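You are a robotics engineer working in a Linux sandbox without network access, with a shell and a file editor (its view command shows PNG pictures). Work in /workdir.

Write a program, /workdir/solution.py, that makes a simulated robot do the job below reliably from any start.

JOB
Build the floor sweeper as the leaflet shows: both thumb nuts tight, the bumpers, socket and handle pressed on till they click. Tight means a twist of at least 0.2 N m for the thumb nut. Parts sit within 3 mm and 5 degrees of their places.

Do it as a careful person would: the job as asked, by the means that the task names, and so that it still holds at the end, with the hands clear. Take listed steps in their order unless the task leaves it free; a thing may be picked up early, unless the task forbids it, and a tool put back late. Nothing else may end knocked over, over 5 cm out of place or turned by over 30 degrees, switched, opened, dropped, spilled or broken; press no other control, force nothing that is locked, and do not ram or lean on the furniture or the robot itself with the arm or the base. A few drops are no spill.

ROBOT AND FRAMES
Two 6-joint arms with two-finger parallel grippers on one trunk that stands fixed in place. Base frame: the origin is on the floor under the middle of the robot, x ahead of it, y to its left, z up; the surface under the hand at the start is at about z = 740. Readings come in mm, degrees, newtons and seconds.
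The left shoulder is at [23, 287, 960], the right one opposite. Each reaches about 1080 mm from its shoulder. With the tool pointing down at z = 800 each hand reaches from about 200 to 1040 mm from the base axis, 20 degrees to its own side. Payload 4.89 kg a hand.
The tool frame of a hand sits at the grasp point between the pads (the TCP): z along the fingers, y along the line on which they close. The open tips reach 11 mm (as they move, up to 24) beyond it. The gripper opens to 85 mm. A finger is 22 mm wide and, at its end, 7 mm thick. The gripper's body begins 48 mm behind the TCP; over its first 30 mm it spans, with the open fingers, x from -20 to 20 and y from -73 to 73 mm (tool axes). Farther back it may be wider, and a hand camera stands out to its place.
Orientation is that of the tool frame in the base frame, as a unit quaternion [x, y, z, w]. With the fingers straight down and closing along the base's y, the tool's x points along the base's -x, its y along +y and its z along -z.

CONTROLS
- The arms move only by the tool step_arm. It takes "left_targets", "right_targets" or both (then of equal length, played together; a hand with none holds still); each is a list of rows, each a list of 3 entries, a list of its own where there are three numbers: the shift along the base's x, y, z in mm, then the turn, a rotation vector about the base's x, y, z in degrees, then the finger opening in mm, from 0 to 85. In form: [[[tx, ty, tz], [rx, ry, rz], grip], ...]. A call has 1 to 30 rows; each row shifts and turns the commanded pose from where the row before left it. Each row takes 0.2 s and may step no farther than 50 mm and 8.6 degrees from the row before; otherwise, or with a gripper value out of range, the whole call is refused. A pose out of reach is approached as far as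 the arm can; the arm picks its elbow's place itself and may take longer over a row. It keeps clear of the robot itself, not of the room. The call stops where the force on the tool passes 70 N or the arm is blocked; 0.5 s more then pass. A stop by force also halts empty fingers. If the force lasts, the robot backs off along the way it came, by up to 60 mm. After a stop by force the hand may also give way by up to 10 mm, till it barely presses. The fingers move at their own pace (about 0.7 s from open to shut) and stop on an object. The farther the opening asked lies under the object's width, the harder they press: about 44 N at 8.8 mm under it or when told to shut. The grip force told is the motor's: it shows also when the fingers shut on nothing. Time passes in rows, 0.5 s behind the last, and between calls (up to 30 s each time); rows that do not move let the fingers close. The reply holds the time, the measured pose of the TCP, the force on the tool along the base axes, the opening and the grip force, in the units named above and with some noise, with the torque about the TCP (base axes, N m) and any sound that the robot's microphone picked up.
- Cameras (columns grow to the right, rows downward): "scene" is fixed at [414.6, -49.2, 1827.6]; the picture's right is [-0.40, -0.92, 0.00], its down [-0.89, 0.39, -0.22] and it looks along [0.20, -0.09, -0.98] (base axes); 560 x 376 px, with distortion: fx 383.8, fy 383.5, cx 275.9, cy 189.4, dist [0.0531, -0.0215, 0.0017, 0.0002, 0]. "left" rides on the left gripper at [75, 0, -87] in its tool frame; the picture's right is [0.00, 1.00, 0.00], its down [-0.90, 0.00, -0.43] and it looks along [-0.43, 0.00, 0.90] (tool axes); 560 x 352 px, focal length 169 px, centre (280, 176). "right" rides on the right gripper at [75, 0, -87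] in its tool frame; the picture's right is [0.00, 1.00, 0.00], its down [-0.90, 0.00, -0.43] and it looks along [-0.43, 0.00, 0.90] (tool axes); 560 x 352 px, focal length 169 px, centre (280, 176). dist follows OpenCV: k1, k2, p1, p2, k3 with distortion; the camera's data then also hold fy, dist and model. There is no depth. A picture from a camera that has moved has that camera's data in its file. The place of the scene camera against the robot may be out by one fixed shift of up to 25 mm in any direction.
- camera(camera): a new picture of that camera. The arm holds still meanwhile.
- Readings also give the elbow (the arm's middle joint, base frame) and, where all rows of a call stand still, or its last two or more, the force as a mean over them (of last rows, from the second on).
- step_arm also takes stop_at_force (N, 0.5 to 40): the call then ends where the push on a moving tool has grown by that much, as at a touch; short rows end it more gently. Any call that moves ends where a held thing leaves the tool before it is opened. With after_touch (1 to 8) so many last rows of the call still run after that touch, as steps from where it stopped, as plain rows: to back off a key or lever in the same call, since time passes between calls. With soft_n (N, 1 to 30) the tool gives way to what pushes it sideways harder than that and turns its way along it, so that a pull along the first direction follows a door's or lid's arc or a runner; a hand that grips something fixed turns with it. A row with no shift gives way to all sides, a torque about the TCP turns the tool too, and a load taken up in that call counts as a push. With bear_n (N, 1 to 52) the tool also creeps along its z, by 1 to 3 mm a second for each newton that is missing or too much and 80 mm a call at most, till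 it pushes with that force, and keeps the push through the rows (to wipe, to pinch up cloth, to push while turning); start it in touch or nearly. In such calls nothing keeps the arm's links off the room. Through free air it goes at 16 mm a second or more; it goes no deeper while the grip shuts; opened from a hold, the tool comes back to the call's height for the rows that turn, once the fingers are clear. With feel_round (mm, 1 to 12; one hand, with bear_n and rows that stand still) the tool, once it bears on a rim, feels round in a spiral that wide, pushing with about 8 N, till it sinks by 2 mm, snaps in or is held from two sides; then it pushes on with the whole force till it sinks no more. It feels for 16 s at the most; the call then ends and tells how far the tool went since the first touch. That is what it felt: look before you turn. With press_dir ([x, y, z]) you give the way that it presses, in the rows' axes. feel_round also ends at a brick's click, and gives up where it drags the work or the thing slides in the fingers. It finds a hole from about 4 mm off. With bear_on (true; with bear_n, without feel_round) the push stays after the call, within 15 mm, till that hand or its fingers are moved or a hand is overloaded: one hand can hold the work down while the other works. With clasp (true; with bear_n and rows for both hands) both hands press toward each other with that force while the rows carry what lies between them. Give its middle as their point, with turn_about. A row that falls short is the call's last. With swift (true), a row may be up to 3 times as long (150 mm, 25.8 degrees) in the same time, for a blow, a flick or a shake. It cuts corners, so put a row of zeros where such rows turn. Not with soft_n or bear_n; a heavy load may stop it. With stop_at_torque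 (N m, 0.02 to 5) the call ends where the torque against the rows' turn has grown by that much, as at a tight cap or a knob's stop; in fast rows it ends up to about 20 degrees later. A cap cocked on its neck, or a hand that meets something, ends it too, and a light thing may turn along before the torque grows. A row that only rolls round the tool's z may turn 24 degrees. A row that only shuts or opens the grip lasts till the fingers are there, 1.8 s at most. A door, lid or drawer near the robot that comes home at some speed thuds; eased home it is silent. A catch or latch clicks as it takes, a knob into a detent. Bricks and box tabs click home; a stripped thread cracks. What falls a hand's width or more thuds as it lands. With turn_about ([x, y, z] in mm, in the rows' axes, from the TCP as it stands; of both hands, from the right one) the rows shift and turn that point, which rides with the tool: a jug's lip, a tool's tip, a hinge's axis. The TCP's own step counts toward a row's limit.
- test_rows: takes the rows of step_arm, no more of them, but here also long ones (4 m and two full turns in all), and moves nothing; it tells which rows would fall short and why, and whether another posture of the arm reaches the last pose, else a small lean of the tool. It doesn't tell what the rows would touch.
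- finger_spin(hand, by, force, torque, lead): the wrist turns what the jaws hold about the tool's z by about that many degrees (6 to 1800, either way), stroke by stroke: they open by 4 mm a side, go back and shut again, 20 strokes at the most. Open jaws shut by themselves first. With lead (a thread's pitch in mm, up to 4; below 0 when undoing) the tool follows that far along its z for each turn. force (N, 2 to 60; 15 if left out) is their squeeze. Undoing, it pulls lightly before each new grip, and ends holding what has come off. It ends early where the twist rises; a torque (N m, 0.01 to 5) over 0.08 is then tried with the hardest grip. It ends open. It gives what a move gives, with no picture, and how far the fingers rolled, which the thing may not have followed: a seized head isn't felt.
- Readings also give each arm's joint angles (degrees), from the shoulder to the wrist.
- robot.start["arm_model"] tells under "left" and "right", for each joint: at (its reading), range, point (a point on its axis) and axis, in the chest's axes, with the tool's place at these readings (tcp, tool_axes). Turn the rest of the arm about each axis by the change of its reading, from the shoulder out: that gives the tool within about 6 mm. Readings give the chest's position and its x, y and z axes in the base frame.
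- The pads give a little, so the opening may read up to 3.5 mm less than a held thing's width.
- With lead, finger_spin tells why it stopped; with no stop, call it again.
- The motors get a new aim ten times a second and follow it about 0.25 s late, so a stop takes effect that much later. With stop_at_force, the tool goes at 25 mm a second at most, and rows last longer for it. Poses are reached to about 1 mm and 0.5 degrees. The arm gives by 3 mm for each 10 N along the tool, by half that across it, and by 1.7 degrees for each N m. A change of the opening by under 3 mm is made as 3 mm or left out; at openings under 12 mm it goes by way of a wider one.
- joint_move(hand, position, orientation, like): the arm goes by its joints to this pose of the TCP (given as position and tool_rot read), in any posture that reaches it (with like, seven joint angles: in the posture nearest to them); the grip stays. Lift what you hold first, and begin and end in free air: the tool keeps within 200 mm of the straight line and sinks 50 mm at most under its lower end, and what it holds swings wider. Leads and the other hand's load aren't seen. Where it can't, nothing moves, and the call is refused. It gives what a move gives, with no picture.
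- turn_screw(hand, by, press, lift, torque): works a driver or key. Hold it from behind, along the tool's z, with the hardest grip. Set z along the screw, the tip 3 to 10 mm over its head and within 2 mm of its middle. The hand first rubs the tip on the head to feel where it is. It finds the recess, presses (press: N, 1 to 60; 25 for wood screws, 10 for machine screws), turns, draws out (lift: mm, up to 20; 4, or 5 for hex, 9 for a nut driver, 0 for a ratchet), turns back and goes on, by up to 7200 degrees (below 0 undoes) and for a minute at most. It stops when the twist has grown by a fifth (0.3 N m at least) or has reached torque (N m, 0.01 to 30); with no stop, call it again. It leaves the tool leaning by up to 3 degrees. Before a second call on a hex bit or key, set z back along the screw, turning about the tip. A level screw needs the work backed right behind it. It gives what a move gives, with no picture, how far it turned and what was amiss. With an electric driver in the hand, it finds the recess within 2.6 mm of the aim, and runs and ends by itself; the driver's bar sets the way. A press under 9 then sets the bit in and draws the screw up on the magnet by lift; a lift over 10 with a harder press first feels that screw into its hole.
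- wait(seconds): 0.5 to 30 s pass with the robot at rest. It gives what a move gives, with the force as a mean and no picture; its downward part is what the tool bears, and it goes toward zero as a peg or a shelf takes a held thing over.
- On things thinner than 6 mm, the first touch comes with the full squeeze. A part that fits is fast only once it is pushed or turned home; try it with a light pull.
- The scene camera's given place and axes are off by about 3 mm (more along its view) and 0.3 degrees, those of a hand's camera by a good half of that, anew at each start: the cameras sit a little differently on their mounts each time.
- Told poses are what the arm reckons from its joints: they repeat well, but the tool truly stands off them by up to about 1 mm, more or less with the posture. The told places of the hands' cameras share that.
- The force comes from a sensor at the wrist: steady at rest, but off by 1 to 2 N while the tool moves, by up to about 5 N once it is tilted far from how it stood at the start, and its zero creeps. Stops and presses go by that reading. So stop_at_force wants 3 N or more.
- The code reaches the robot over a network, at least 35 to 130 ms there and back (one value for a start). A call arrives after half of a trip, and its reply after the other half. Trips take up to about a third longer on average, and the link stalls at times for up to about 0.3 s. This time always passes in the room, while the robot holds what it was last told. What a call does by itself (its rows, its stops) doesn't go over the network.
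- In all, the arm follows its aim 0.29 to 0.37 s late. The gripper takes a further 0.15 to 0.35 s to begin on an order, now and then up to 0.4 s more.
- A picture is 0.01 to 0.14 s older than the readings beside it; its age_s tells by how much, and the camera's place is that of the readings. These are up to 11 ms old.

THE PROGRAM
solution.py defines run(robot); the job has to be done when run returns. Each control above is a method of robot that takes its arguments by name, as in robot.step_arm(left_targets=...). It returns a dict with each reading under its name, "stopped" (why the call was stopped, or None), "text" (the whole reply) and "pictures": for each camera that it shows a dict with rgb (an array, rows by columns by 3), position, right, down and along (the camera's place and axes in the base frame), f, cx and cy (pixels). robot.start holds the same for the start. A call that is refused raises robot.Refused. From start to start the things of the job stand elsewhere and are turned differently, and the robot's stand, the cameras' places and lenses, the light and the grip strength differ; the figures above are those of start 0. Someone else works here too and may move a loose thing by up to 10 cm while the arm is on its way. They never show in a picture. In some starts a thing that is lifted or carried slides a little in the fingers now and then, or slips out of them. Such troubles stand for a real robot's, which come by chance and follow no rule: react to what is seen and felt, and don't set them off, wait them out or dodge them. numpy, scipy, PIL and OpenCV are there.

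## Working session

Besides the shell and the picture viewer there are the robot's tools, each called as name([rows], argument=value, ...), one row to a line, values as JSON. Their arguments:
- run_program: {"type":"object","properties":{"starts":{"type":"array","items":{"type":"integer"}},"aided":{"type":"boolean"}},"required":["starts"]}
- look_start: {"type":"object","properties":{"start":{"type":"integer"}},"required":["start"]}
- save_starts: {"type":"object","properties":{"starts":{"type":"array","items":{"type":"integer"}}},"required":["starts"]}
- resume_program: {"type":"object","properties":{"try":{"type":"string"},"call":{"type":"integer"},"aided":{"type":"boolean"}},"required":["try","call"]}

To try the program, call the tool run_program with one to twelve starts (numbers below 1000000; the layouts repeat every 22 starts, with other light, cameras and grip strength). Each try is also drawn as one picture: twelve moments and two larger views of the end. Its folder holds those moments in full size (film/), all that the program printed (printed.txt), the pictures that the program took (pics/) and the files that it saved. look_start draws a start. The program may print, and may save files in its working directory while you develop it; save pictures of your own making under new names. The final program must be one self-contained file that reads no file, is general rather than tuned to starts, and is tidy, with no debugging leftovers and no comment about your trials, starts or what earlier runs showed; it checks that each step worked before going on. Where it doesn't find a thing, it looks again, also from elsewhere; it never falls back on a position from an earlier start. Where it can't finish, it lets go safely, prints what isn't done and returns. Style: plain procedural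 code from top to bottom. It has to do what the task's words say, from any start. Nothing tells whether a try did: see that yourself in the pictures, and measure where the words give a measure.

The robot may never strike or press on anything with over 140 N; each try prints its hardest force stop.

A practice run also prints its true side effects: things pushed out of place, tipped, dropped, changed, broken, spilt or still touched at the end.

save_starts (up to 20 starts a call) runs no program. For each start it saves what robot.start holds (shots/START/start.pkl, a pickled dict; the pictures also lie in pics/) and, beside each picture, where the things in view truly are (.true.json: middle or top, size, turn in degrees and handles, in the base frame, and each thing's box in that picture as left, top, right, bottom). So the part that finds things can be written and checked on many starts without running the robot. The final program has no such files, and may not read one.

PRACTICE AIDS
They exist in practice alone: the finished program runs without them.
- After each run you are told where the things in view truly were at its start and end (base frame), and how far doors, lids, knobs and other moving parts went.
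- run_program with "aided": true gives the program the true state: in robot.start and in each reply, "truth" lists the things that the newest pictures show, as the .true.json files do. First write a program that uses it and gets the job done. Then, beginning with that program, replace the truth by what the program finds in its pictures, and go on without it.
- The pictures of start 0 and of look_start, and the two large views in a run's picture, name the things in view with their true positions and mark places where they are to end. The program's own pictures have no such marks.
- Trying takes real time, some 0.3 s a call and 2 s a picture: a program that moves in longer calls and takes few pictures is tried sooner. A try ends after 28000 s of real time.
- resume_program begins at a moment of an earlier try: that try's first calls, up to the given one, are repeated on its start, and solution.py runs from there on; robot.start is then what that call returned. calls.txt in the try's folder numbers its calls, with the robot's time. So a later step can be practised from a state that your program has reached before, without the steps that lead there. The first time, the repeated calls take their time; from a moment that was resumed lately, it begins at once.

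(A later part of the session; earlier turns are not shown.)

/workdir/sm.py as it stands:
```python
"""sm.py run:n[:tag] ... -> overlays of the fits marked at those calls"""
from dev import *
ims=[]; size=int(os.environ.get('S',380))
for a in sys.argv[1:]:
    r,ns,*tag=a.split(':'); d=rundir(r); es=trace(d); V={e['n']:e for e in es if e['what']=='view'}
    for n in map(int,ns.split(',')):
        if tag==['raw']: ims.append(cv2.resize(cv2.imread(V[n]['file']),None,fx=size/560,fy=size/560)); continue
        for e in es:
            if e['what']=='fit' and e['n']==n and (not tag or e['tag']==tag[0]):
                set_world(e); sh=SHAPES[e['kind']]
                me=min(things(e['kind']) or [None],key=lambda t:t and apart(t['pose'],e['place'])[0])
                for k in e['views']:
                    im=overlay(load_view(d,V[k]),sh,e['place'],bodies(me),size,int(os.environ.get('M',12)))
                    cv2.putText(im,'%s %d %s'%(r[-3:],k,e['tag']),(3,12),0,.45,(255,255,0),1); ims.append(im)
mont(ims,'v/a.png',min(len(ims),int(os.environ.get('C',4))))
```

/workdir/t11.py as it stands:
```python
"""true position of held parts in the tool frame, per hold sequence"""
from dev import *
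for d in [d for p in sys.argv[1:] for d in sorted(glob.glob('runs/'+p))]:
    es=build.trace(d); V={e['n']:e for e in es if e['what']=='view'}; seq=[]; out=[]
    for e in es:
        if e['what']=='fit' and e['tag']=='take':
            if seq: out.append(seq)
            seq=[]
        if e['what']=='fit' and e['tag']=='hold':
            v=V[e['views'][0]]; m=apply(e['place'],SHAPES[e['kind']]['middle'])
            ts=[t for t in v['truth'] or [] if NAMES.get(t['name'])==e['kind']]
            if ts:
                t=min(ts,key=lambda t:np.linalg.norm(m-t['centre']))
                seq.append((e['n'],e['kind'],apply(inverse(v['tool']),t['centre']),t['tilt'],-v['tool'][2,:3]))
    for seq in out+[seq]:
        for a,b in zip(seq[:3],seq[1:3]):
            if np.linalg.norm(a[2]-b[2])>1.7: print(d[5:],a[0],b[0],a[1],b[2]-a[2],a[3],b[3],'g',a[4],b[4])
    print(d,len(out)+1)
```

run_program(starts=[33,34,35,36,37,38,39,40,41,42,43,44], aided=true)

```text
start 33: the program ran to its end; ended at 3716 s after 1525 calls; force stops 0; side effects: none; picture: runs/015_start33/film.png
truly, at the start (base frame, mm): sweeper chassis middle [579.0, -45.0, 768.0], turned 91.0 degrees; brush roller middle [451.0, -297.0, 762.0], turned -26.0 degrees; drive wheel middle [861.0, -421.0, 754.0], turned 168.0 degrees; drive wheel middle [527.0, -402.0, 754.0], turned 23.0 degrees; drive wheel middle [727.0, -195.0, 754.0], turned -117.0 degrees; drive wheel middle [813.0, -318.0, 754.0], turned 37.0 degrees; brush comb middle [595.0, -295.0, 761.0], turned -90.0 degrees; dust pan middle [744.0, 266.0, 756.0], turned 56.0 degrees; brush comb middle [642.0, -295.0, 761.0], turned -90.0 degrees; dust pan middle [729.0, 140.0, 756.0], turned 3.0 degrees; sweeper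 cover middle [506.0, 215.0, 757.0], turned -163.0 degrees; thumb nut middle [398.0, -55.0, 747.0], turned 83.0 degrees; corner bumper middle [449.0, 17.0, 747.0], turned 78.0 degrees; thumb nut middle [691.0, -422.0, 747.0], turned 88.0 degrees; corner bumper middle [780.0, 30.0, 747.0], turned 93.0 degrees; handle socket middle [730.0, -87.0, 760.0], turned -168.0 degrees
truly, at the end (base frame, mm): sweeper chassis middle [578.0, -48.0, 768.0], turned 92.0 degrees; sweeper cover middle [580.0, -48.0, 783.0], turned -88.0 degrees; thumb nut middle [581.0, -134.0, 790.0], turned 71.0 degrees; corner bumper middle [639.0, 69.0, 757.0], turned 13.0 degrees; thumb nut middle [576.0, 37.0, 790.0], turned 76.0 degrees; corner bumper middle [646.0, -163.0, 757.0], turned 109.0 degrees; handle socket middle [580.0, -48.0, 806.0], turned -153.0 degrees; telescopic handle middle [762.0, -361.0, 853.0], turned -90.0 degrees; lane divider middle [585.0, -562.0, 773.0], turned -90.0 degrees; lane divider middle [585.0, -516.0, 773.0], turned -90.0 degrees; lane divider middle [585.0, -608.0, 773.0], turned -90.0 degrees; lane divider middle [585.0, -654.0, 773.0], turned -90.0 degrees; dishcloth middle [594.0, 661.0, 759.0], its own corners [[551.0, 693.0, 741.0], [542.0, 595.0, 741.0], [687.0, 579.0, 741.0], [679.0, 777.0, 743.0]], 29% lying open; divider holder middle [635.0, -585.0, 752.0], turned -90.0 degrees; display header middle [740.0, -585.0, 810.0], turned -90.0 degrees
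wheel: the wheel is no longer in the fingers
wheel: the wheel is not where it was
wheel: the wheel is no longer in the fingers
bumper: the arm fell short of its way
bumper: no way leads to the top of the bumper
bumper: no way leads to the top of the bumper
bumper: no way leads to the top of the bumper
bumper: no way leads to the top of the bumper
bumper: no way leads to the top of the bumper
bumper: the bumper has to be taken anew
socket: the arm fell short of its way
socket: no socket was found
socket: no socket was found
socket: no socket was found
socket: no socket was found
socket: no socket was found
socket: no socket was found
socket: no socket was found
Not built in: socket, handle.
calls 1525 clock 3716.2 real 5877 cpu 446

start 34: the program ran to its end; ended at 1976 s after 739 calls; force stops 0; side effects: none; picture: runs/015_start34/film.png
truly, at the start (base frame, mm): sweeper chassis middle [530.0, -28.0, 768.0], turned -3.0 degrees; brush roller middle [414.0, -397.0, 758.0], turned -115.0 degrees; drive wheel middle [412.0, -265.0, 754.0], turned 0.0 degrees; drive wheel middle [734.0, -482.0, 754.0], turned -102.0 degrees; drive wheel middle [652.0, -396.0, 766.0], turned 125.0 degrees; drive wheel middle [692.0, -454.0, 754.0], turned 147.0 degrees; brush comb middle [548.0, -334.0, 761.0], turned -87.0 degrees; dust pan middle [741.0, 205.0, 756.0], turned -88.0 degrees; brush comb middle [595.0, -331.0, 761.0], turned -87.0 degrees; dust pan middle [892.0, 243.0, 756.0], turned -153.0 degrees; sweeper cover middle [495.0, 184.0, 757.0], turned 178.0 degrees; thumb nut middle [620.0, -183.0, 747.0], turned -131.0 degrees; corner bumper middle [713.0, -177.0, 747.0], turned 120.0 degrees; thumb nut middle [723.0, 32.0, 747.0],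 turned -60.0 degrees; corner bumper middle [778.0, -7.0, 755.0], turned 92.0 degrees; handle socket middle [947.0, -356.0, 752.0], turned -143.0 degrees
truly, at the end (base frame, mm): sweeper chassis middle [527.0, -26.0, 768.0], turned -2.0 degrees; sweeper cover middle [527.0, -27.0, 783.0], turned 178.0 degrees; thumb nut middle [613.0, -30.0, 790.0], turned -162.0 degrees; corner bumper middle [641.0, -95.0, 757.0], turned 106.0 degrees; thumb nut middle [442.0, -23.0, 790.0], turned -116.0 degrees; corner bumper middle [409.0, -86.0, 757.0], turned 76.0 degrees; handle socket middle [527.0, -27.0, 806.0], turned -136.0 degrees; telescopic handle middle [527.0, -27.0, 912.0], turned -48.0 degrees; lane divider middle [635.0, -566.0, 773.0], turned -90.0 degrees; lane divider middle [635.0, -612.0, 773.0], turned -90.0 degrees; lane divider middle [635.0, -658.0, 773.0], turned -90.0 degrees; lane divider middle [635.0, -704.0, 773.0], turned -90.0 degrees
wheel: the wheel is no longer in the fingers
nut: the fingers met something on the way to the nut
handle: the arm fell short of its way
The sweeper is built.
calls 739 clock 1975.9 real 3867 cpu 268

start 35: the program ran to its end; ended at 2000 s after 740 calls; force stops 0; side effects: none; picture: runs/015_start35/film.png
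truly, at the start (base frame, mm): sweeper chassis middle [552.0, 65.0, 768.0], turned 70.0 degrees; brush roller middle [487.0, -174.0, 764.0], turned 12.0 degrees; drive wheel middle [836.0, -207.0, 754.0], turned 13.0 degrees; drive wheel middle [694.0, -336.0, 754.0], turned 70.0 degrees; drive wheel middle [852.0, -316.0, 754.0], turned 23.0 degrees; drive wheel middle [753.0, -81.0, 754.0], turned -124.0 degrees; brush comb middle [595.0, -195.0, 761.0], turned -90.0 degrees; dust pan middle [694.0, 349.0, 756.0], turned 98.0 degrees; brush comb middle [642.0, -195.0, 761.0], turned -90.0 degrees; dust pan middle [779.0, 328.0, 756.0], turned -97.0 degrees; sweeper cover middle [518.0, 353.0, 757.0], turned -48.0 degrees; thumb nut middle [698.0, 243.0, 747.0], turned 63.0 degrees; corner bumper middle [788.0, 202.0, 747.0], turned 74.0 degrees; thumb nut middle [737.0, 19.0, 755.0], turned -90.0 degrees; corner bumper middle [790.0, -42.0, 747.0], turned 0.0 degrees; handle socket middle [699.0, -70.0, 752.0], turned 179.0 degrees
truly, at the end (base frame, mm): sweeper chassis middle [556.0, 67.0, 768.0], turned 70.0 degrees; sweeper cover middle [557.0, 66.0, 783.0], turned -110.0 degrees; thumb nut middle [527.0, -14.0, 790.0], turned 10.0 degrees; corner bumper middle [655.0, 154.0, 757.0], turned 157.0 degrees; thumb nut middle [585.0, 147.0, 790.0], turned -106.0 degrees; corner bumper middle [577.0, -64.0, 758.0], turned 52.0 degrees; handle socket middle [699.0, -73.0, 752.0], turned -91.0 degrees; telescopic handle middle [762.0, -261.0, 853.0], turned -90.0 degrees; lane divider middle [585.0, -554.0, 773.0], turned -90.0 degrees; lane divider middle [585.0, -508.0, 773.0], turned -90.0 degrees; lane divider middle [585.0, -462.0, 773.0], turned -90.0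 degrees; lane divider middle [585.0, -416.0, 773.0], turned -90.0 degrees; divider holder middle [635.0, -485.0, 752.0], turned -90.0 degrees; dishcloth middle [594.0, 761.0, 759.0], its own corners [[551.0, 793.0, 741.0], [542.0, 695.0, 741.0], [687.0, 679.0, 741.0], [680.0, 877.0, 743.0]], 29% lying open; display base middle [605.0, -740.0, 753.0], turned -90.0 degrees; display header middle [740.0, -485.0, 810.0], turned -90.0 degrees
nut: the nut is not where it was
bumper: the arm fell short of its way
bumper: the arm fell short of its way
bumper: the arm fell short of its way
bumper: the arm fell short of its way
bumper: the arm fell short of its way
bumper: the arm fell short of its way
bumper: the arm fell short of its way
bumper: the arm fell short of its way
bumper: the arm fell short of its way
Not built in: bumper, socket, handle.
calls 740 clock 1999.7 real 4329 cpu 239

start 36: the program ran to its end; ended at 651 s after 339 calls; force stops 0; side effects: none; picture: runs/015_start36/film.png
truly, at the start (base frame, mm): sweeper chassis middle [517.0, 93.0, 768.0], turned 94.0 degrees; brush roller middle [535.0, -195.0, 769.0], turned -90.0 degrees; drive wheel middle [434.0, -236.0, 754.0], turned -14.0 degrees; drive wheel middle [774.0, -304.0, 754.0], turned -101.0 degrees; drive wheel middle [841.0, -265.0, 754.0], turned -130.0 degrees; drive wheel middle [554.0, -294.0, 758.0], turned 74.0 degrees; brush comb middle [595.0, -195.0, 761.0], turned -90.0 degrees; dust pan middle [728.0, 331.0, 756.0], turned 90.0 degrees; brush comb middle [642.0, -195.0, 761.0], turned -90.0 degrees; dust pan middle [833.0, 407.0, 756.0], turned -39.0 degrees; sweeper cover middle [562.0, 334.0, 757.0], turned -9.0 degrees; thumb nut middle [669.0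, 155.0, 747.0], turned 28.0 degrees; corner bumper middle [784.0, 141.0, 753.0], turned -42.0 degrees; thumb nut middle [669.0, 67.0, 747.0], turned -74.0 degrees; corner bumper middle [728.0, -59.0, 753.0], turned -165.0 degrees; handle socket middle [771.0, 223.0, 752.0], turned -158.0 degrees
truly, at the end (base frame, mm): sweeper chassis middle [506.0, 91.0, 768.0], turned 99.0 degrees; brush roller middle [400.0, -114.0, 759.0], turned 99.0 degrees; drive wheel middle [421.0, -255.0, 754.0], turned 67.0 degrees; drive wheel middle [774.0, -304.0, 754.0], turned -101.0 degrees; drive wheel middle [841.0, -265.0, 754.0], turned -130.0 degrees; drive wheel middle [553.0, -294.0, 758.0], turned 73.0 degrees; brush comb middle [595.0, -195.0, 761.0], turned -90.0 degrees; dust pan middle [728.0, 331.0, 756.0], turned 90.0 degrees; brush comb middle [642.0, -195.0, 761.0], turned -90.0 degrees; dust pan middle [833.0, 407.0, 756.0], turned -39.0 degrees; sweeper cover middle [562.0, 334.0, 757.0], turned -9.0 degrees; thumb nut middle [669.0, 155.0, 747.0], turned 28.0 degrees; corner bumper middle [784.0, 141.0, 753.0], turned -42.0 degrees; thumb nut middle [669.0, 67.0, 747.0], turned -74.0 degrees; corner bumper middle [728.0, -59.0, 753.0], turned -165.0 degrees; handle socket middle [771.0, 223.0, 752.0], turned -158.0 degrees
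roller: the roller is no longer in the fingers
roller: the roller does not go into its seat
roller: the roller does not go into its seat
roller: the roller does not go into its seat
roller: a move was stopped: stopped in row 6 (right hand): the held thing left the tool; the commanded pose is now the measured one
roller: the roller does not go into its seat
roller: the roller does not go into its seat
roller: the roller does not go into its seat
Not built in: roller, wheel, wheel, wheel, wheel, comb, comb, pan, pan, cover, nut, nut, bumper, bumper, socket, handle.
calls 339 clock 650.9 real 1329 cpu 155

start 37: the program ran to its end; ended at 2642 s after 787 calls; force stops 0; side effects: none; picture: runs/015_start37/film.png
truly, at the start (base frame, mm): sweeper chassis middle [695.0, 10.0, 768.0], turned -90.0 degrees; brush roller middle [527.0, -251.0, 758.0], turned 172.0 degrees; drive wheel middle [838.0, -365.0, 754.0], turned -176.0 degrees; drive wheel middle [930.0, -322.0, 754.0], turned 116.0 degrees; drive wheel middle [844.0, -169.0, 769.0], turned -85.0 degrees; drive wheel middle [923.0, -261.0, 754.0], turned 32.0 degrees; brush comb middle [682.0, -238.0, 761.0], turned -85.0 degrees; dust pan middle [512.0, 87.0, 756.0], turned -75.0 degrees; brush comb middle [729.0, -234.0, 761.0], turned -85.0 degrees; dust pan middle [930.0, 305.0, 756.0], turned -34.0 degrees; sweeper cover middle [715.0, 308.0, 757.0], turned 6.0 degrees; thumb nut middle [855.0, 155.0, 751.0], turned 11.0 degrees; corner bumper middle [535.0, -14.0, 747.0], turned 177.0 degrees; thumb nut middle [871.0, 2.0, 755.0], turned 160.0 degrees; corner bumper middle [865.0, 94.0, 755.0], turned 1.0 degrees; handle socket middle [728.0, 179.0, 752.0], turned 49.0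 degrees
truly, at the end (base frame, mm): sweeper chassis middle [703.0, 11.0, 768.0], turned -90.0 degrees; sweeper cover middle [704.0, 12.0, 783.0], turned -90.0 degrees; thumb nut middle [703.0, 96.0, 790.0], turned -145.0 degrees; corner bumper middle [535.0, -14.0, 747.0], turned 177.0 degrees; thumb nut middle [703.0, -75.0, 790.0], turned 134.0 degrees; corner bumper middle [865.0, 94.0, 755.0], turned 1.0 degrees; handle socket middle [728.0, 179.0, 752.0], turned 49.0 degrees; telescopic handle middle [854.0, -289.0, 853.0], turned -87.0 degrees; lane divider middle [685.0, -558.0, 773.0], turned -90.0 degrees; lane divider middle [685.0, -604.0, 773.0], turned -90.0 degrees; lane divider middle [685.0, -512.0, 773.0], turned -90.0 degrees; lane divider middle [685.0, -466.0, 773.0], turned -90.0 degrees
nut: the arm fell short of its way
nut: the arm fell short of its way
nut: the arm fell short of its way
nut: the arm fell short of its way
nut: the arm fell short of its way
nut: the arm fell short of its way
nut: the arm fell short of its way
nut: the arm fell short of its way
nut: the arm fell short of its way
nut: the arm fell short of its way
nut: the arm fell short of its way
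nut: the arm fell short of its way
nut: the arm fell short of its way
nut: the arm fell short of its way
nut: the arm fell short of its way
Not built in: nut, bumper, bumper, socket, handle.
calls 787 clock 2642.5 real 6277 cpu 224

start 38: the program ran to its end; ended at 2058 s after 728 calls; force stops 0; side effects: none; picture: runs/015_start38/film.png
truly, at the start (base frame, mm): sweeper chassis middle [650.0, 67.0, 768.0], turned -90.0 degrees; brush roller middle [557.0, -260.0, 766.0], turned 70.0 degrees; drive wheel middle [742.0, -86.0, 754.0], turned 3.0 degrees; drive wheel middle [515.0, -81.0, 754.0], turned -143.0 degrees; drive wheel middle [834.0, -315.0, 754.0], turned 177.0 degrees; drive wheel middle [872.0, -284.0, 754.0], turned -81.0 degrees; brush comb middle [645.0, -195.0, 761.0], turned -90.0 degrees; dust pan middle [764.0, 359.0, 756.0], turned -91.0 degrees; brush comb middle [692.0, -195.0, 761.0], turned -90.0 degrees; dust pan middle [833.0, 353.0, 756.0], turned -94.0 degrees; sweeper cover middle [577.0, 388.0, 757.0], turned -118.0 degrees; thumb nut middle [529.0, -2.0, 747.0], turned 108.0 degrees; corner bumper middle [836.0, 56.0, 747.0], turned 1.0 degrees; thumb nut middle [740.0, -344.0, 747.0], turned -131.0 degrees; corner bumper middle [827.0, -27.0, 751.0], turned -68.0 degrees; handle socket middle [739.0, 12.0, 752.0], turned -177.0 degrees
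truly, at the end (base frame, mm): sweeper chassis middle [653.0, 72.0, 768.0], turned -92.0 degrees; sweeper cover middle [654.0, 72.0, 783.0], turned -92.0 degrees; thumb nut middle [650.0, -13.0, 790.0], turned 84.0 degrees; corner bumper middle [586.0, -39.0, 771.0], turned -72.0 degrees; thumb nut middle [657.0, 158.0, 790.0], turned -150.0 degrees; corner bumper middle [584.0, -41.0, 757.0], turned -26.0 degrees; telescopic handle middle [812.0, -261.0, 853.0], turned -90.0 degrees; lane divider middle [635.0, -554.0, 773.0], turned -90.0 degrees; lane divider middle [635.0, -508.0, 773.0], turned -90.0 degrees; lane divider middle [635.0, -462.0, 773.0], turned -90.0 degrees; lane divider middle [635.0, -416.0, 773.0], turned -90.0 degrees
bumper: the arm fell short of its way
bumper: no way leads to the top of the bumper
bumper: the bumper does not stand in its seat
bumper: no way leads to the top of the bumper
bumper: no way leads to the top of the bumper
bumper: no way leads to the top of the bumper
bumper: no way leads to the top of the bumper
bumper: no way leads to the top of the bumper
Not built in: bumper, bumper, socket, handle.
calls 728 clock 2057.6 real 4449 cpu 301

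start 39: the program ran to its end; ended at 2580 s after 866 calls; force stops 0; side effects: none; picture: runs/015_start39/film.png
truly, at the start (base frame, mm): sweeper chassis middle [641.0, -55.0, 768.0], turned -90.0 degrees; brush roller middle [507.0, -331.0, 763.0], turned 35.0 degrees; drive wheel middle [881.0, -363.0, 754.0], turned 74.0 degrees; drive wheel middle [820.0, -463.0, 754.0], turned -147.0 degrees; drive wheel middle [536.0, -60.0, 754.0], turned 146.0 degrees; drive wheel middle [775.0, -295.0, 766.0], turned 30.0 degrees; brush comb middle [636.0, -310.0, 761.0], turned -85.0 degrees; dust pan middle [756.0, 236.0, 756.0], turned -97.0 degrees; brush comb middle [683.0, -306.0, 761.0], turned -85.0 degrees; dust pan middle [822.0, 232.0, 756.0], turned -88.0 degrees; sweeper cover middle [579.0, 290.0, 757.0], turned -123.0 degrees; thumb nut middle [774.0, 42.0, 755.0], turned -77.0 degrees; corner bumper middle [895.0, 259.0, 747.0], turned 44.0 degrees; thumb nut middle [468.0, -202.0, 747.0], turned -118.0 degrees; corner bumper middle [788.0, -116.0, 755.0], turned -94.0 degrees; handle socket middle [513.0, 83.0, 752.0], turned 78.0 degrees
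truly, at the end (base frame, mm): sweeper chassis middle [647.0, -57.0, 768.0], turned -90.0 degrees; drive wheel middle [687.0, 27.0, 759.0], turned 90.0 degrees; sweeper cover middle [648.0, -58.0, 783.0], turned -90.0 degrees; thumb nut middle [647.0, 28.0, 790.0], turned -145.0 degrees; corner bumper middle [584.0, 59.0, 758.0], turned -44.0 degrees; thumb nut middle [646.0, -143.0, 790.0], turned -121.0 degrees; corner bumper middle [582.0, -173.0, 757.0], turned -22.0 degrees; handle socket middle [513.0, 83.0, 752.0], turned 78.0 degrees; telescopic handle middle [808.0, -362.0, 853.0], turned -85.0 degrees; lane divider middle [635.0, -516.0, 773.0], turned -90.0 degrees; lane divider middle [635.0, -608.0, 773.0], turned -90.0 degrees; lane divider middle [635.0, -654.0, 773.0], turned -90.0 degrees; dishcloth middle [644.0, 661.0, 759.0], its own corners [[601.0, 693.0, 741.0], [592.0, 595.0, 741.0], [737.0, 579.0, 741.0], [730.0, 777.0, 743.0]], 29% lying open; divider holder middle [685.0, -585.0, 752.0], turned -90.0 degrees
wheel: the wheel is no longer in the fingers
wheel: no way leads to the wheel
wheel: no way leads to where the hands meet
nut: the arm fell short of its way
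nut: the arm fell short of its way
nut: the arm fell short of its way
nut: the arm fell short of its way
bumper: the arm fell short of its way
bumper: the arm fell short of its way
bumper: the arm fell short of its way
bumper: the arm fell short of its way
bumper: the arm fell short of its way
bumper: the arm fell short of its way
bumper: the arm fell short of its way
bumper: the arm fell short of its way
bumper: the arm fell short of its way
Not built in: bumper, socket, handle.
calls 866 clock 2579.5 real 5430 cpu 288

start 40: the program ran to its end; ended at 2214 s after 803 calls; force stops 0; side effects: none; picture: runs/015_start40/film.png
truly, at the start (base frame, mm): sweeper chassis middle [586.0, 54.0, 768.0], turned -175.0 degrees; brush roller middle [545.0, -161.0, 758.0], turned 82.0 degrees; drive wheel middle [609.0, -325.0, 754.0], turned 35.0 degrees; drive wheel middle [952.0, -312.0, 754.0], turned 27.0 degrees; drive wheel middle [653.0, -174.0, 766.0], turned -175.0 degrees; drive wheel middle [745.0, -340.0, 754.0], turned 53.0 degrees; brush comb middle [695.0, -201.0, 761.0], turned -90.0 degrees; dust pan middle [801.0, 311.0, 756.0], turned -73.0 degrees; brush comb middle [742.0, -201.0, 761.0], turned -90.0 degrees; dust pan middle [876.0, 366.0, 756.0], turned 91.0 degrees; sweeper cover middle [611.0, 299.0, 757.0], turned 28.0 degrees; thumb nut middle [951.0, 325.0, 747.0], turned -136.0 degrees; corner bumper middle [820.0, 165.0, 755.0], turned -180.0 degrees; thumb nut middle [830.0, 13.0, 755.0], turned -73.0 degrees; corner bumper middle [752.0, 43.0, 747.0], turned -142.0 degrees; handle socket middle [887.0, 197.0, 752.0], turned -179.0 degrees
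truly, at the end (base frame, mm): sweeper chassis middle [582.0, 58.0, 768.0], turned -172.0 degrees; sweeper cover middle [583.0, 58.0, 783.0], turned 8.0 degrees; thumb nut middle [497.0, 46.0, 790.0], turned 168.0 degrees; corner bumper middle [458.0, 105.0, 758.0], turned -65.0 degrees; thumb nut middle [667.0, 71.0, 790.0], turned -43.0 degrees; corner bumper middle [687.0, 139.0, 757.0], turned -112.0 degrees; handle socket middle [887.0, 197.0, 752.0], turned -179.0 degrees; lane divider middle [685.0, -462.0, 773.0], turned -90.0 degrees
bumper: the arm fell short of its way
bumper: no way leads to the top of the bumper
bumper: no way leads to the top of the bumper
bumper: no way leads to the top of the bumper
bumper: the bumper has to be taken anew
bumper: the arm fell short of its way
bumper: the arm fell short of its way
bumper: the arm fell short of its way
bumper: the arm fell short of its way
bumper: the arm fell short of its way
bumper: the arm fell short of its way
bumper: the arm fell short of its way
bumper: the arm fell short of its way
Not built in: bumper, socket, handle.
calls 803 clock 2214.4 real 4688 cpu 281

start 41: the program ran to its end; ended at 2051 s after 743 calls; force stops 0; side effects: none; picture: runs/015_start41/film.png
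truly, at the start (base frame, mm): sweeper chassis middle [645.0, 60.0, 768.0], turned -90.0 degrees; brush roller middle [450.0, -146.0, 763.0], turned 142.0 degrees; drive wheel middle [771.0, -296.0, 758.0], turned 154.0 degrees; drive wheel middle [517.0, -49.0, 754.0], turned -31.0 degrees; drive wheel middle [743.0, -157.0, 769.0], turned -97.0 degrees; drive wheel middle [671.0, -251.0, 766.0], turned -155.0 degrees; brush comb middle [571.0, -193.0, 761.0], turned -97.0 degrees; dust pan middle [772.0, 342.0, 756.0], turned -71.0 degrees; brush comb middle [618.0, -198.0, 761.0], turned -97.0 degrees; dust pan middle [878.0, 352.0, 756.0], turned 108.0 degrees; sweeper cover middle [596.0, 316.0, 757.0], turned 24.0 degrees; thumb nut middle [764.0, 219.0, 747.0], turned -77.0 degrees; corner bumper middle [823.0, 107.0, 755.0], turned -104.0 degrees; thumb nut middle [818.0, 28.0, 755.0], turned 46.0 degrees; corner bumper middle [509.0, 106.0, 747.0], turned -33.0 degrees; handle socket middle [747.0, 19.0, 752.0], turned 91.0 degrees
truly, at the end (base frame, mm): sweeper chassis middle [648.0, 57.0, 768.0], turned -90.0 degrees; drive wheel middle [688.0, 142.0, 759.0], turned -90.0 degrees; sweeper cover middle [649.0, 57.0, 783.0], turned 90.0 degrees; thumb nut middle [648.0, 143.0, 790.0], turned -157.0 degrees; corner bumper middle [586.0, 173.0, 771.0], turned -12.0 degrees; thumb nut middle [648.0, -28.0, 790.0], turned 49.0 degrees; corner bumper middle [584.0, 173.0, 757.0], turned -109.0 degrees; handle socket middle [747.0, 19.0, 752.0], turned 91.0 degrees; telescopic handle middle [730.0, -278.0, 853.0], turned -97.0 degrees; lane divider middle [635.0, -554.0, 773.0], turned -90.0 degrees; lane divider middle [635.0, -508.0, 773.0], turned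 -90.0 degrees; lane divider middle [635.0, -462.0, 773.0], turned -90.0 degrees; lane divider middle [635.0, -416.0, 773.0], turned -90.0 degrees
nut: the nut has to be taken anew
nut: the arm fell short of its way
bumper: the arm fell short of its way
bumper: no way leads to the top of the bumper
bumper: no way leads to the top of the bumper
bumper: no way leads to the top of the bumper
bumper: no way leads to the top of the bumper
bumper: no way leads to the top of the bumper
bumper: no way leads to the top of the bumper
bumper: no way leads to the top of the bumper
Not built in: bumper, bumper, socket, handle.
calls 743 clock 2050.5 real 4780 cpu 291

start 42: the program ran to its end; ended at 1875 s after 682 calls; force stops 0; side effects: none; picture: runs/015_start42/film.png
truly, at the start (base frame, mm): sweeper chassis middle [483.0, 83.0, 768.0], turned 49.0 degrees; brush roller middle [509.0, -244.0, 758.0], turned -64.0 degrees; drive wheel middle [858.0, -322.0, 754.0], turned 158.0 degrees; drive wheel middle [738.0, -269.0, 766.0], turned -37.0 degrees; drive wheel middle [920.0, -256.0, 754.0], turned 62.0 degrees; drive wheel middle [645.0, -304.0, 754.0], turned -151.0 degrees; brush comb middle [645.0, -195.0, 761.0], turned -90.0 degrees; dust pan middle [692.0, 317.0, 756.0], turned -81.0 degrees; brush comb middle [692.0, -195.0, 761.0], turned -90.0 degrees; dust pan middle [896.0, 378.0, 756.0], turned -95.0 degrees; sweeper cover middle [524.0, 368.0, 757.0], turned 75.0 degrees; thumb nut middle [659.0, 111.0, 747.0], turned 93.0 degrees; corner bumper middle [835.0, 187.0, 747.0], turned 94.0 degrees; thumb nut middle [751.0, 32.0, 752.0], turned -114.0 degrees; corner bumper middle [508.0, -111.0, 747.0], turned 26.0 degrees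; handle socket middle [881.0, -187.0, 752.0], turned -160.0 degrees
truly, at the end (base frame, mm): sweeper chassis middle [483.0, 80.0, 768.0], turned 49.0 degrees; sweeper cover middle [484.0, 79.0, 783.0], turned 49.0 degrees; thumb nut middle [539.0, 144.0, 790.0], turned 45.0 degrees; corner bumper middle [607.0, 125.0, 758.0], turned 153.0 degrees; thumb nut middle [426.0, 16.0, 790.0], turned 17.0 degrees; corner bumper middle [454.0, -49.0, 757.0], turned 55.0 degrees; handle socket middle [881.0, -187.0, 752.0], turned -160.0 degrees; telescopic handle middle [812.0, -261.0, 853.0], turned -90.0 degrees; lane divider middle [635.0, -554.0, 773.0], turned -90.0 degrees; lane divider middle [635.0, -508.0, 773.0], turned -90.0 degrees; lane divider middle [635.0, -462.0, 773.0], turned -90.0 degrees; lane divider middle [635.0, -416.0, 773.0], turned -90.0 degrees
bumper: the arm fell short of its way
bumper: the arm fell short of its way
bumper: the arm fell short of its way
bumper: the arm fell short of its way
bumper: the arm fell short of its way
bumper: the arm fell short of its way
bumper: the arm fell short of its way
bumper: the arm fell short of its way
bumper: the arm fell short of its way
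Not built in: bumper, socket, handle.
calls 682 clock 1874.7 real 3931 cpu 220

start 43: the program ran to its end; ended at 985 s after 327 calls; force stops 0; side effects: none; picture: runs/015_start43/film.png
truly, at the start (base frame, mm): sweeper chassis middle [494.0, 17.0, 768.0], turned 10.0 degrees; brush roller middle [566.0, -234.0, 762.0], turned -53.0 degrees; drive wheel middle [915.0, -235.0, 754.0], turned 17.0 degrees; drive wheel middle [910.0, -276.0, 754.0], turned -170.0 degrees; drive wheel middle [758.0, -34.0, 754.0], turned 123.0 degrees; drive wheel middle [797.0, -346.0, 754.0], turned 54.0 degrees; brush comb middle [695.0, -195.0, 761.0], turned -90.0 degrees; dust pan middle [798.0, 399.0, 756.0], turned 78.0 degrees; brush comb middle [742.0, -195.0, 761.0], turned -90.0 degrees; dust pan middle [953.0, 366.0, 756.0], turned 38.0 degrees; sweeper cover middle [549.0, 313.0, 757.0], turned -5.0 degrees; thumb nut middle [664.0, 71.0, 747.0], turned 13.0 degrees; corner bumper middle [751.0, 274.0, 747.0], turned 15.0 degrees; thumb nut middle [756.0, 200.0, 747.0], turned 40.0 degrees; corner bumper middle [697.0, 120.0, 747.0], turned -109.0 degrees; handle socket middle [866.0, 241.0, 752.0], turned 107.0 degrees
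truly, at the end (base frame, mm): sweeper chassis middle [494.0, 17.0, 768.0], turned 10.0 degrees; brush roller middle [494.0, 17.0, 759.0], turned 10.0 degrees; drive wheel middle [418.0, -36.0, 759.0], turned -170.0 degrees; drive wheel middle [910.0, -277.0, 754.0], turned -166.0 degrees; drive wheel middle [583.0, -7.0, 759.0], turned -170.0 degrees; drive wheel middle [570.0, 72.0, 759.0], turned -170.0 degrees; brush comb middle [695.0, -195.0, 761.0], turned -90.0 degrees; dust pan middle [798.0, 399.0, 756.0], turned 78.0 degrees; brush comb middle [742.0, -195.0, 761.0], turned -90.0 degrees; dust pan middle [953.0, 366.0, 756.0], turned 38.0 degrees; sweeper cover middle [549.0, 313.0, 757.0], turned -5.0 degrees; thumb nut middle [664.0, 71.0, 747.0], turned 13.0 degrees; corner bumper middle [751.0, 274.0, 747.0], turned 15.0 degrees; thumb nut middle [756.0, 200.0, 747.0], turned 40.0 degrees; corner bumper middle [697.0, 120.0, 747.0], turned -109.0 degrees; handle socket middle [866.0, 241.0, 752.0], turned 107.0 degrees
wheel: the fingers can't get at the wheel
wheel: the fingers can't get at the wheel
wheel: the fingers can't get at the wheel
wheel: no way leads to where the hands meet
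wheel: no way leads to the wheel
wheel: no way leads to the wheel
wheel: no way leads to the wheel
wheel: no way leads to the wheel
wheel: no way leads to the wheel
wheel: no way leads to the wheel
wheel: no way leads to the wheel
wheel: no way leads to the wheel
Not built in: wheel, comb, comb, pan, pan, cover, nut, nut, bumper, bumper, socket, handle.
calls 327 clock 984.8 real 1728 cpu 339

start 44: the program ran to its end; ended at 3041 s after 1189 calls; force stops 0; side effects: none; picture: runs/015_start44/film.png
truly, at the start (base frame, mm): sweeper chassis middle [628.0, -84.0, 768.0], turned -95.0 degrees; brush roller middle [441.0, -427.0, 759.0], turned -43.0 degrees; drive wheel middle [932.0, -430.0, 754.0], turned 139.0 degrees; drive wheel middle [668.0, -451.0, 754.0], turned 143.0 degrees; drive wheel middle [779.0, -448.0, 754.0], turned 130.0 degrees; drive wheel middle [867.0, -486.0, 754.0], turned 53.0 degrees; brush comb middle [645.0, -345.0, 761.0], turned -90.0 degrees; dust pan middle [664.0, 96.0, 756.0], turned -3.0 degrees; brush comb middle [692.0, -345.0, 761.0], turned -90.0 degrees; dust pan middle [868.0, 181.0, 756.0], turned -132.0 degrees; sweeper cover middle [505.0, 225.0, 757.0], turned 5.0 degrees; thumb nut middle [766.0, 117.0, 747.0], turned 156.0 degrees; corner bumper middle [775.0, -137.0, 755.0], turned 2.0 degrees; thumb nut middle [481.0, -75.0, 747.0], turned -174.0 degrees; corner bumper middle [426.0, -220.0, 747.0], turned 175.0 degrees; handle socket middle [769.0, -43.0, 760.0], turned 19.0 degrees
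truly, at the end (base frame, mm): sweeper chassis middle [627.0, -87.0, 768.0], turned -98.0 degrees; sweeper cover middle [628.0, -89.0, 783.0], turned -97.0 degrees; thumb nut middle [616.0, -172.0, 790.0], turned 78.0 degrees; corner bumper middle [555.0, -195.0, 771.0], turned 84.0 degrees; thumb nut middle [638.0, -3.0, 790.0], turned 175.0 degrees; corner bumper middle [548.0, -194.0, 757.0], turned -114.0 degrees; handle socket middle [772.0, -42.0, 760.0], turned 15.0 degrees; telescopic handle middle [812.0, -411.0, 853.0], turned -90.0 degrees; lane divider middle [635.0, -566.0, 773.0], turned -90.0 degrees; lane divider middle [635.0, -612.0, 773.0], turned -90.0 degrees; lane divider middle [635.0, -658.0, 773.0], turned -90.0 degrees; dishcloth middle [644.0, 611.0, 759.0], its own corners [[601.0, 643.0, 741.0], [592.0, 545.0, 741.0], [737.0, 529.0, 741.0], [730.0, 727.0, 743.0]], 29% lying open; lane divider middle [635.0, -704.0, 773.0], turned -90.0 degrees
bumper: the arm fell short of its way
bumper: no way leads to the top of the bumper
bumper: no way leads to the top of the bumper
bumper: no bumper was found
bumper: no bumper was found
bumper: no bumper was found
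bumper: no bumper was found
bumper: no bumper was found
Not built in: bumper, bumper, socket, handle.
calls 1189 clock 3041.4 real 4812 cpu 350
```

```bash
cd /workdir; for s in 35 34 37; do n=$(grep -m1 "fell short" runs/015_start$s/log.txt | sed 's/^\[\([0-9]*\).*/\1/'); echo == $s; W=250 ./lg 015_start$s $((n-7)) $((n+2)) all; done
```

```text
== 35
[555 1558s] . step left 10 0.00 {'stop_at_force': 4} p (653.80 155.30 788.90) F (-0.40 1.30 0.40) T (-0.15 -0.05 0.00) gap 0.00 31.70 stopped in row 10 (left hand): TOUCH the tool got
[555 1558s] touch bumper 0.76 [ 0. 0. -1.]
[556 1564s] . step right 25 0.00 p (495.90 28.10 825.40) F (0.40 0.40 0.60) T (-0.09 0.05 0.01) gap 0.00 32.10 
[557 1567s] . step right 10 0.00 {'stop_at_force': 4} p (496.20 28.30 806.80) F (0.30 0.30 1.10) T (-0.09 0.04 0.02) gap 0.00 31.70 stopped in row 10 (right hand): TOUCH the tool got
[557 1567s] touch cover 0.17 [ 0. 0. -1.]
[558 1568s] . step right 4 0.00 {'bear_n': 25, 'press_dir': [0, 0, -1], 'bear_on': True} p (496.20 28.30 806.50) F (-5.90 -4.70 26.50) T (-0.19 0.16 0.00) gap 0.00 31.30 
[559 1570s] . step left 4 0.00 {'bear_n': 15, 'press_dir': [0, 0, -1]} p (653.50 155.10 788.70) F (-3.80 2.80 14.50) T (-0.11 0.03 -0.01) gap 0.00 32.50 
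[560 1571s] . step left 4 0.00 {'bear_n': 28, 'press_dir': [0, 0, -1]} p (653.50 155.00 788.60) F (-7.20 3.80 27.60) T (-0.06 0.17 0.00) gap 0.00 31.60 
[561 1573s] . step left 4 0.00 {'bear_n': 40, 'press_dir': [0, 0, -1]} p (653.20 154.90 787.60) F (-12.40 4.50 39.20) T (-0.18 0.32 0.00) gap 0.00 31.50 heard: snap
[561 1573s] pressed bumper 40 -0.54 True
[562 1574s] . step left 3 0.00 p (653.00 155.20 815.00) F (-0.40 1.20 -1.10) T (-0.14 -0.07 -0.03) gap 0.00 33.80 
[562 1574s] TROUBLE bumper the arm fell short of its way
[563 1577s] . step left 9 0.00 {'stop_at_force': 15} p (653.30 155.70 854.40) F (-0.10 0.60 -0.90) T (-0.04 -0.02 -0.01) gap 0.00 34.10 
[564 1579s] . step right 9 0.00 {'stop_at_force': 15} p (495.90 28.30 835.90) F (0.10 0.30 -0.10) T (-0.08 0.01 -0.01) gap 0.00 31.60 
== 34
[723 1941s] . step right 3 30.40 p (525.70 -28.30 1008.10) F (-0.60 0.30 2.30) T (-0.05 -0.11 0.01) gap 30.20 0.00 
[724 1943s] . step right 3 30.40 p (525.50 -28.60 1053.20) F (0.00 -0.20 1.40) T (0.06 0.00 0.01) gap 30.20 0.00 
[725 1944s] . step right 4 0.00 p (525.20 -28.90 1059.10) F (-0.70 0.50 1.30) T (-0.06 -0.12 -0.01) gap 0.00 30.50 
[726 1947s] . step right 10 0.00 {'stop_at_force': 4} p (525.10 -28.90 1042.80) F (-0.70 -0.60 3.00) T (0.12 -0.12 0.02) gap 0.00 30.90 stopped in row 9 (right hand): TOUCH the tool got
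[726 1947s] touch handle 1.75 [ 0. 0. -1.]
[727 1948s] . step right 4 0.00 {'bear_n': 15, 'press_dir': [0, 0, -1]} p (525.60 -28.50 1042.60) F (-1.00 -0.60 14.90) T (0.04 -0.06 0.02) gap 0.00 27.40 
[728 1950s] . step right 4 0.00 {'bear_n': 28, 'press_dir': [0, 0, -1]} p (525.80 -28.80 1042.30) F (-0.90 -0.70 27.50) T (-0.01 0.02 0.01) gap 0.00 27.90 
[729 1951s] . step right 4 0.00 {'bear_n': 40, 'press_dir': [0, 0, -1]} p (526.00 -28.10 1041.30) F (-2.30 -1.00 39.50) T (-0.12 0.08 0.00) gap 0.00 27.40 heard: snap
[729 1951s] pressed handle 40 0.25 True
[730 1952s] . step right 3 0.00 p (525.00 -29.20 1068.50) F (0.00 0.20 1.40) T (-0.02 0.01 -0.01) gap 0.00 30.60 
[730 1952s] TROUBLE handle the arm fell short of its way
[731 1955s] . step right 9 85.00 p (554.10 -1.60 1050.90) F (-0.50 0.80 1.40) T (-0.11 -0.03 -0.01) gap 85.00 0.00 
[732 1955s] . view right
== 37
[425 961s] . step left 4 0.00 {'bear_n': 5, 'press_dir': [0, 0, -1]} p (693.60 94.70 812.60) F (0.00 1.00 5.10) T (0.01 0.12 0.01) gap 26.80 40.90 
[426 1027s] . fing left 0 {'hand': 'left', 'by': 1080, 'torque': 0.3, 'lead': 1.0} p (693.80 95.00 809.80) F (-0.20 0.50 0.70) T (-0.07 -0.02 0.02) gap 39.20 0.00 fingers rolled: 1040.0 | strokes: 7
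[427 1033s] . step left 30 39.20 p (693.70 95.20 811.90) F (-0.10 0.50 0.90) T (-0.08 -0.01 -0.01) gap 39.20 0.00 
[428 1100s] . fing left 0 {'hand': 'left', 'by': 1080, 'torque': 0.3, 'lead': 1.0} p (693.60 94.70 810.40) F (0.00 0.00 0.20) T (0.00 0.00 0.01) gap 40.80 0.00 fingers rolled: 1040.0 | strokes: 7
[429 1106s] . step left 29 40.80 p (693.50 94.40 812.30) F (0.10 0.40 0.10) T (-0.06 0.03 0.00) gap 40.80 0.00 
[430 1121s] . fing left 0 {'hand': 'left', 'by': 1080, 'torque': 0.3, 'lead': 1.0} p (693.90 94.50 812.80) F (0.20 -0.10 0.50) T (0.01 0.05 0.00) gap 39.20 0.10 fingers rolled: 77.0 | strokes: 3 | stopped: the twist at the wrist rose to the torque as
[431 1123s] . step left 3 39.20 p (693.90 94.50 843.70) F (0.00 0.00 0.40) T (0.00 0.01 0.00) gap 39.20 0.10 
[432 1124s] . step right 3 0.00 p (646.20 -51.70 826.40) F (-1.70 0.50 -0.50) T (-0.04 -0.28 -0.07) gap 0.00 32.90 
[432 1124s] TROUBLE nut the arm fell short of its way
[433 1130s] . step right 26 0.00 p (400.10 -559.60 1090.50) F (-0.80 -0.40 0.60) T (0.08 -0.14 0.01) gap 0.00 33.00 
[434 1132s] . step left 9 85.00 p (673.70 51.20 849.70) F (0.50 -0.20 1.90) T (0.03 0.04 0.00) gap 85.20 0.00 
```

```bash
cd /workdir && W=150 ./lg 015_start36 48 200 | grep -v follow; python3 t13.py roller '015_start36' | head -24 | cut -c1-140
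```

```text
[49 156s] mounts ([-1.29 -0.36 -2.51 -0.07 0. -0.05] [ 0.8 1.31 -0.22 -0.02 0.1 0.04]) [517.82 93.17 740. ]
[49 156s] STATE stock
[53 173s] refind roller [ 535.41 -194.13 768.88] [ 0. -1. -0.] (0.50 0.51) moved 1.33
[55 184s] take roller [ 0.04 0.01 0.01 -0.01 -0. -0.04] 0.64
[63 195s] hold roller [ 0.91 -0.13 -1.01 0. 0.33 0.17] 0.54 0.79 0 True
[63 195s] placing right 1.29 4.00
[64 199s] TROUBLE roller the roller is no longer in the fingers
[68 207s] refind roller [555.29 -98.88 765.24] [-0.15 -0.88 -0.44] (0.01 0.01) moved 47.99
[72 219s] refind roller [ 408.59 -172.42 758.29] [ 0.47 -0.88 0. ] (0.69 0.81) moved 1.26
[75 234s] take roller [ 0.25 -0.18 0.18 0.17 -0.02 -0.16] 0.84
[83 244s] hold roller [-0.48 0.08 -0.73 -0. 0.5 0.06] 0.67 0.79 0 True
[83 244s] placing right 1.29 4.00
[85 250s] hold roller [ 0.03 0.17 -0.63 0. -0.2 0.09] 0.63 0.72 0 False
[88 258s] hold roller [-0.2 0.1 -0.38 0. 0.65 0.76] 0.38 0.46 0 False
[91 262s] lowered roller 0 [-0.48 0.09 12.12 -0.02 -0.24 -0.11] 4.00 [-2.1 1. 2.3]
[93 264s] hold roller [ 0.42 -0.13 0. 0.01 0.21 1.68] 0.24 0.38 0 False
[97 269s] lowered roller 1 [ 0.48 0.43 12.02 -0.11 -0.32 0.19] 4.00 [-0.1 -0.4 0.1]
[99 270s] hold roller [ 0.14 -0.11 0.1 0.01 -0.59 1.29] 0.21 0.29 0 False
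[103 276s] lowered roller 2 [-1.08 0.09 11.81 -0.18 -0.08 -0.13] 4.00 [-0.4 0.1 0.7]
[105 277s] hold roller [ 0.24 0.14 -0.26 0.01 2.79 2.23] 0.22 0.48 0 True
[109 282s] lowered roller 3 [ 1.38 -1.58 11.62 -0.29 -0.05 0.2 ] 4.00 [ 1.2 -0.4 1.4]
[111 284s] hold roller [ 0.02 0.42 -0.59 0.01 1.55 1.37] 0.26 0.38 0 False
[115 289s] lowered roller 4 [ 0.08 2.3 12.03 0.18 -0.06 0.12] 4.00 [0.8 0.9 0.3]
[116 290s] TROUBLE roller the roller does not go into its seat
[120 299s] hold roller [-0.19 0.17 -0.21 -0.1 2.44 -0.03] 0.35 0.50 0 True
[120 299s] placing right 1.67 5.00
[122 303s] hold roller [-0.09 0.13 0.19 -0.11 1.9 -0.39] 0.48 0.54 0 True
[125 309s] hold roller [ 0.03 0.12 -0.28 0.03 0.59 0.37] 0.39 0.49 0 False
[129 315s] lowered roller 0 [ 0.17 -0.61 11.05 -0.21 -0.5 -0.06] 5.00 [1.1 0.8 1. ]
[131 316s] hold roller [-0.13 -0.1 0.1 0.01 3.17 0.86] 0.20 0.42 0 True
[135 322s] lowered roller 1 [ 1.09 -0.56 10.62 -0.17 0.14 0.21] 5.00 [ 2.6 -0.5 0.8]
[137 323s] hold roller [-0.25 0.2 -0.45 0.12 0.78 0.81] 0.25 0.42 0 True
[140 327s] lowered roller 2 [-1.45 -0.3 11.46 0.24 0.16 -0.2 ] 5.00 [ 0.7 -0.1 0.4]
[142 328s] hold roller [-0.13 0.22 -0.46 0.06 -0.21 0.21] 0.30 0.41 0 False
[146 334s] lowered roller 3 [ 1.04 -0.89 10.87 0.12 -0.01 0.13] 5.00 [ 1.4 -0.4 1.9]
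[148 335s] hold roller [-0.1 0.08 -0.3 -0.03 1.02 0.18] 0.27 0.34 0 False
[152 341s] lowered roller 4 [ 0.45 1.66 10.67 -0.03 -0.08 0.18] 5.00 [ 1.6 -1.2 1.4]
[153 342s] TROUBLE roller the roller does not go into its seat
[158 351s] hold roller [-0.08 0.08 -0.05 -0.11 1.02 -0.23] 0.32 0.36 0 True
[158 351s] placing right 2.04 3.00
[160 358s] hold roller [-0.52 0.21 0.09 -0.35 2.86 -0.84] 0.30 0.46 0 True
[163 366s] hold roller [ 0.47 -0.06 0.22 -0.39 1.14 -1.25] 0.28 0.52 0 True
[167 371s] lowered roller 0 [ 0.74 0.57 9.23 0.14 -0.22 -0.05] 3.00 [-0.2 -0.9 1.8]
[169 372s] hold roller [-0.01 -0.06 -0.01 -0.03 3.53 0.13] 0.23 0.39 0 True
[173 378s] lowered roller 1 [ 0.65 -0.02 8.87 -0.14 0.1 0.18] 3.00 [ 0.9 -0.4 2.2]
[175 379s] hold roller [-0.08 -0. 0.13 0.08 2.34 0.35] 0.23 0.27 0 False
[179 385s] lowered roller 2 [-1.35 0.3 8.86 0.18 0.08 0.16] 3.00 [0.7 0.1 1.1]
[181 386s] hold roller [-0.42 -0.05 0.1 -0.08 4.11 0.02] 0.19 0.31 0 False
[185 392s] lowered roller 3 [ 0.59 -1.79 10.15 -0.42 0.32 -0.46] 3.00 [-0.9 -0.5 0.5]
[187 393s] hold roller [-0.28 0.06 -0.11 0.1 2.23 0.39] 0.25 0.27 0 False
[191 398s] lowered roller 4 [0.19 1.39 9.23 0.2 0.36 0.13] 3.00 [ 0.6 -0.6 0.6]
[192 400s] TROUBLE roller the roller does not go into its seat
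[197 409s] hold roller [-0.42 0.08 -0.08 0.37 5.71 1.35] 0.24 0.33 0 True
[197 409s] placing right 2.37 5.00
[199 416s] hold roller [-0.12 0.06 0.05 -0.29 0.96 -0.5 ] 0.34 0.27 0 False
015_start36 53 roller refind 1.1 0.4 -0.2 tilt 89.9/0 [0.5 0.52]
55 take 1.0 0.4 -0.2 tilt 89.9/0 m 0.68
63 hold 1.0 0.4 0.8 tilt 89.9/0 0.69 0.84 0 -> 0.4 0.3 1.2 tilt 89.9/0 [-0.6 0.1 -0.5 -0. 0.2 0.1]
015_start36 68 roller refind -14.2 133.3 -6.0 tilt 89.7/23 [0. 0.]
015_start36 72 roller refind -0.7 -0.1 0.2 tilt 90.0/23 [0.69 0.82]
75 take -0.4 0.0 0.3 tilt 89.9/23 m 0.84
83 hold -0.4 0.0 0.3 tilt 89.9/23 0.70 0.78 0 -> -0.0 -0.1 0.7 tilt 89.6/23 [-0.4 -0.2 -0.4 -0. 0.3 0. ]
85 hold 3.9 0.3 2.1 tilt 75.4/22 0.67 0.71 0
88 hold 4.4 0.2 0.5 tilt 89.7/22 0.38 0.44 0
93 hold 3.7 0.6 -1.0 tilt 89.4/24 0.26 0.35 0
015_start36 215 roller refind -3.8 -0.5 2.7 tilt 86.5/23 [0.25 0.33]
218 take -3.8 -0.9 2.7 tilt 86.5/23 m 0.71
226 hold -4.6 0.2 2.7 tilt 86.5/22 0.45 0.68 0 -> -4.5 -0.3 2.1 tilt 86.3/22 [ 0.1 0.6 0.6 0. -0.2 -0.8]
228 hold -3.7 -0.0 2.4 tilt 83.3/29 0.49 0.54 0
231 hold -4.3 0.1 1.9 tilt 89.6/24 0.35 0.62 2 -> -4.3 0.1 -1.6 tilt 89.6/24 [-0.1 0. 3.5 0. -0. -0. ]
237 hold -3.7 0.0 -4.8 tilt 89.9/26 0.27 0.28 0
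```

```bash
cd /workdir && S=620 M=25 C=3 python3 sm.py 015_start36:83,85,88,120:hold 015_start36:215:refind; python3 t11.py '015*' | cut -c1-150
```

```text
015_start33 281 285 wheel [ 1.36 -1.04  0.59] 11 16 g [-0.09  0.01  1.  ] [-0.01 -0.    1.  ]
015_start33 673 676 bumper [-0.66 -1.75  0.02] 0 1 g [0.01 0.02 1.  ] [-0.01 -0.    1.  ]
015_start33 701 704 bumper [-0.45 -1.24 -1.1 ] 0 1 g [ 0.01 -0.01  1.  ] [-0.    0.01  1.  ]
runs/015_start33 26
015_start34 488 493 nut [-0.87 -1.43  1.07] 59 2 g [0.06 0.86 0.51] [ 0.02 -0.01  1.  ]
runs/015_start34 22
015_start35 153 157 wheel [-0.98 -0.74 -1.64] 62 22 g [-0.   -0.87  0.5 ] [-0. -0.  1.]
015_start35 206 210 wheel [-1.61 -0.59 -0.23] 22 10 g [0.2  0.11 0.97] [-0.  0.  1.]
015_start35 284 286 comb [-0.51  0.18  2.49] 1 1 g [-0.01 -0.    1.  ] [-0.02 -0.    1.  ]
015_start35 379 382 pan [-1.25  2.09 -0.1 ] 0 0 g [-0.01 -0.    1.  ] [-0.01 -0.01  1.  ]
015_start35 382 385 pan [0.05 0.25 3.9 ] 0 0 g [-0.01 -0.01  1.  ] [-0.01 -0.    1.  ]
runs/015_start35 18
015_start36 83 85 roller [ 4.32 -0.29  0.35] 23 22 g [-0.    0.02  1.  ] [0.26 0.11 0.96]
runs/015_start36 3
runs/015_start37 14
015_start38 92 95 wheel [-0.6   0.19  4.57] 168 167 g [-0.04 -0.08  1.  ] [-0.01  0.    1.  ]
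015_start38 133 137 wheel [-2.47  0.8  -0.32] 103 119 g [-0.01 -0.86  0.51] [0. 0. 1.]
015_start38 232 236 wheel [-1.68  1.47 -0.23] 96 94 g [-0.01  0.17  0.99] [0.01 0.   1.  ]
015_start38 556 558 bumper [ 1.34 -0.98 -0.49] 0 0 g [0. 0. 1.] [-0.    0.01  1.  ]
runs/015_start38 23
015_start39 452 454 cover [-0.01 -0.63  5.21] 0 0 g [0. 0. 1.] [0. 0. 1.]
runs/015_start39 18
runs/015_start40 21
015_start41 143 145 wheel [-0.01  0.42  2.66] 10 12 g [-0.11 -0.11  0.99] [-0. -0.  1.]
runs/015_start41 23
runs/015_start42 16
runs/015_start43 7
015_start44 155 160 wheel [ 0.41  2.47 -0.34] 122 132 g [ 0.17 -0.03  0.99] [-0.  0.  1.]
015_start44 203 208 wheel [0.54 1.86 0.41] 127 136 g [-0.23 -0.75  0.62] [-0.    0.01  1.  ]
015_start44 257 260 wheel [1.03 1.55 0.61] 27 30 g [ 0.09 -0.17  0.98] [ 0.01 -0.    1.  ]
015_start44 354 356 pan [ 1.42 -1.45  0.03] 0 0 g [-0.01  0.    1.  ] [-0.01  0.    1.  ]
runs/015_start44 19
```

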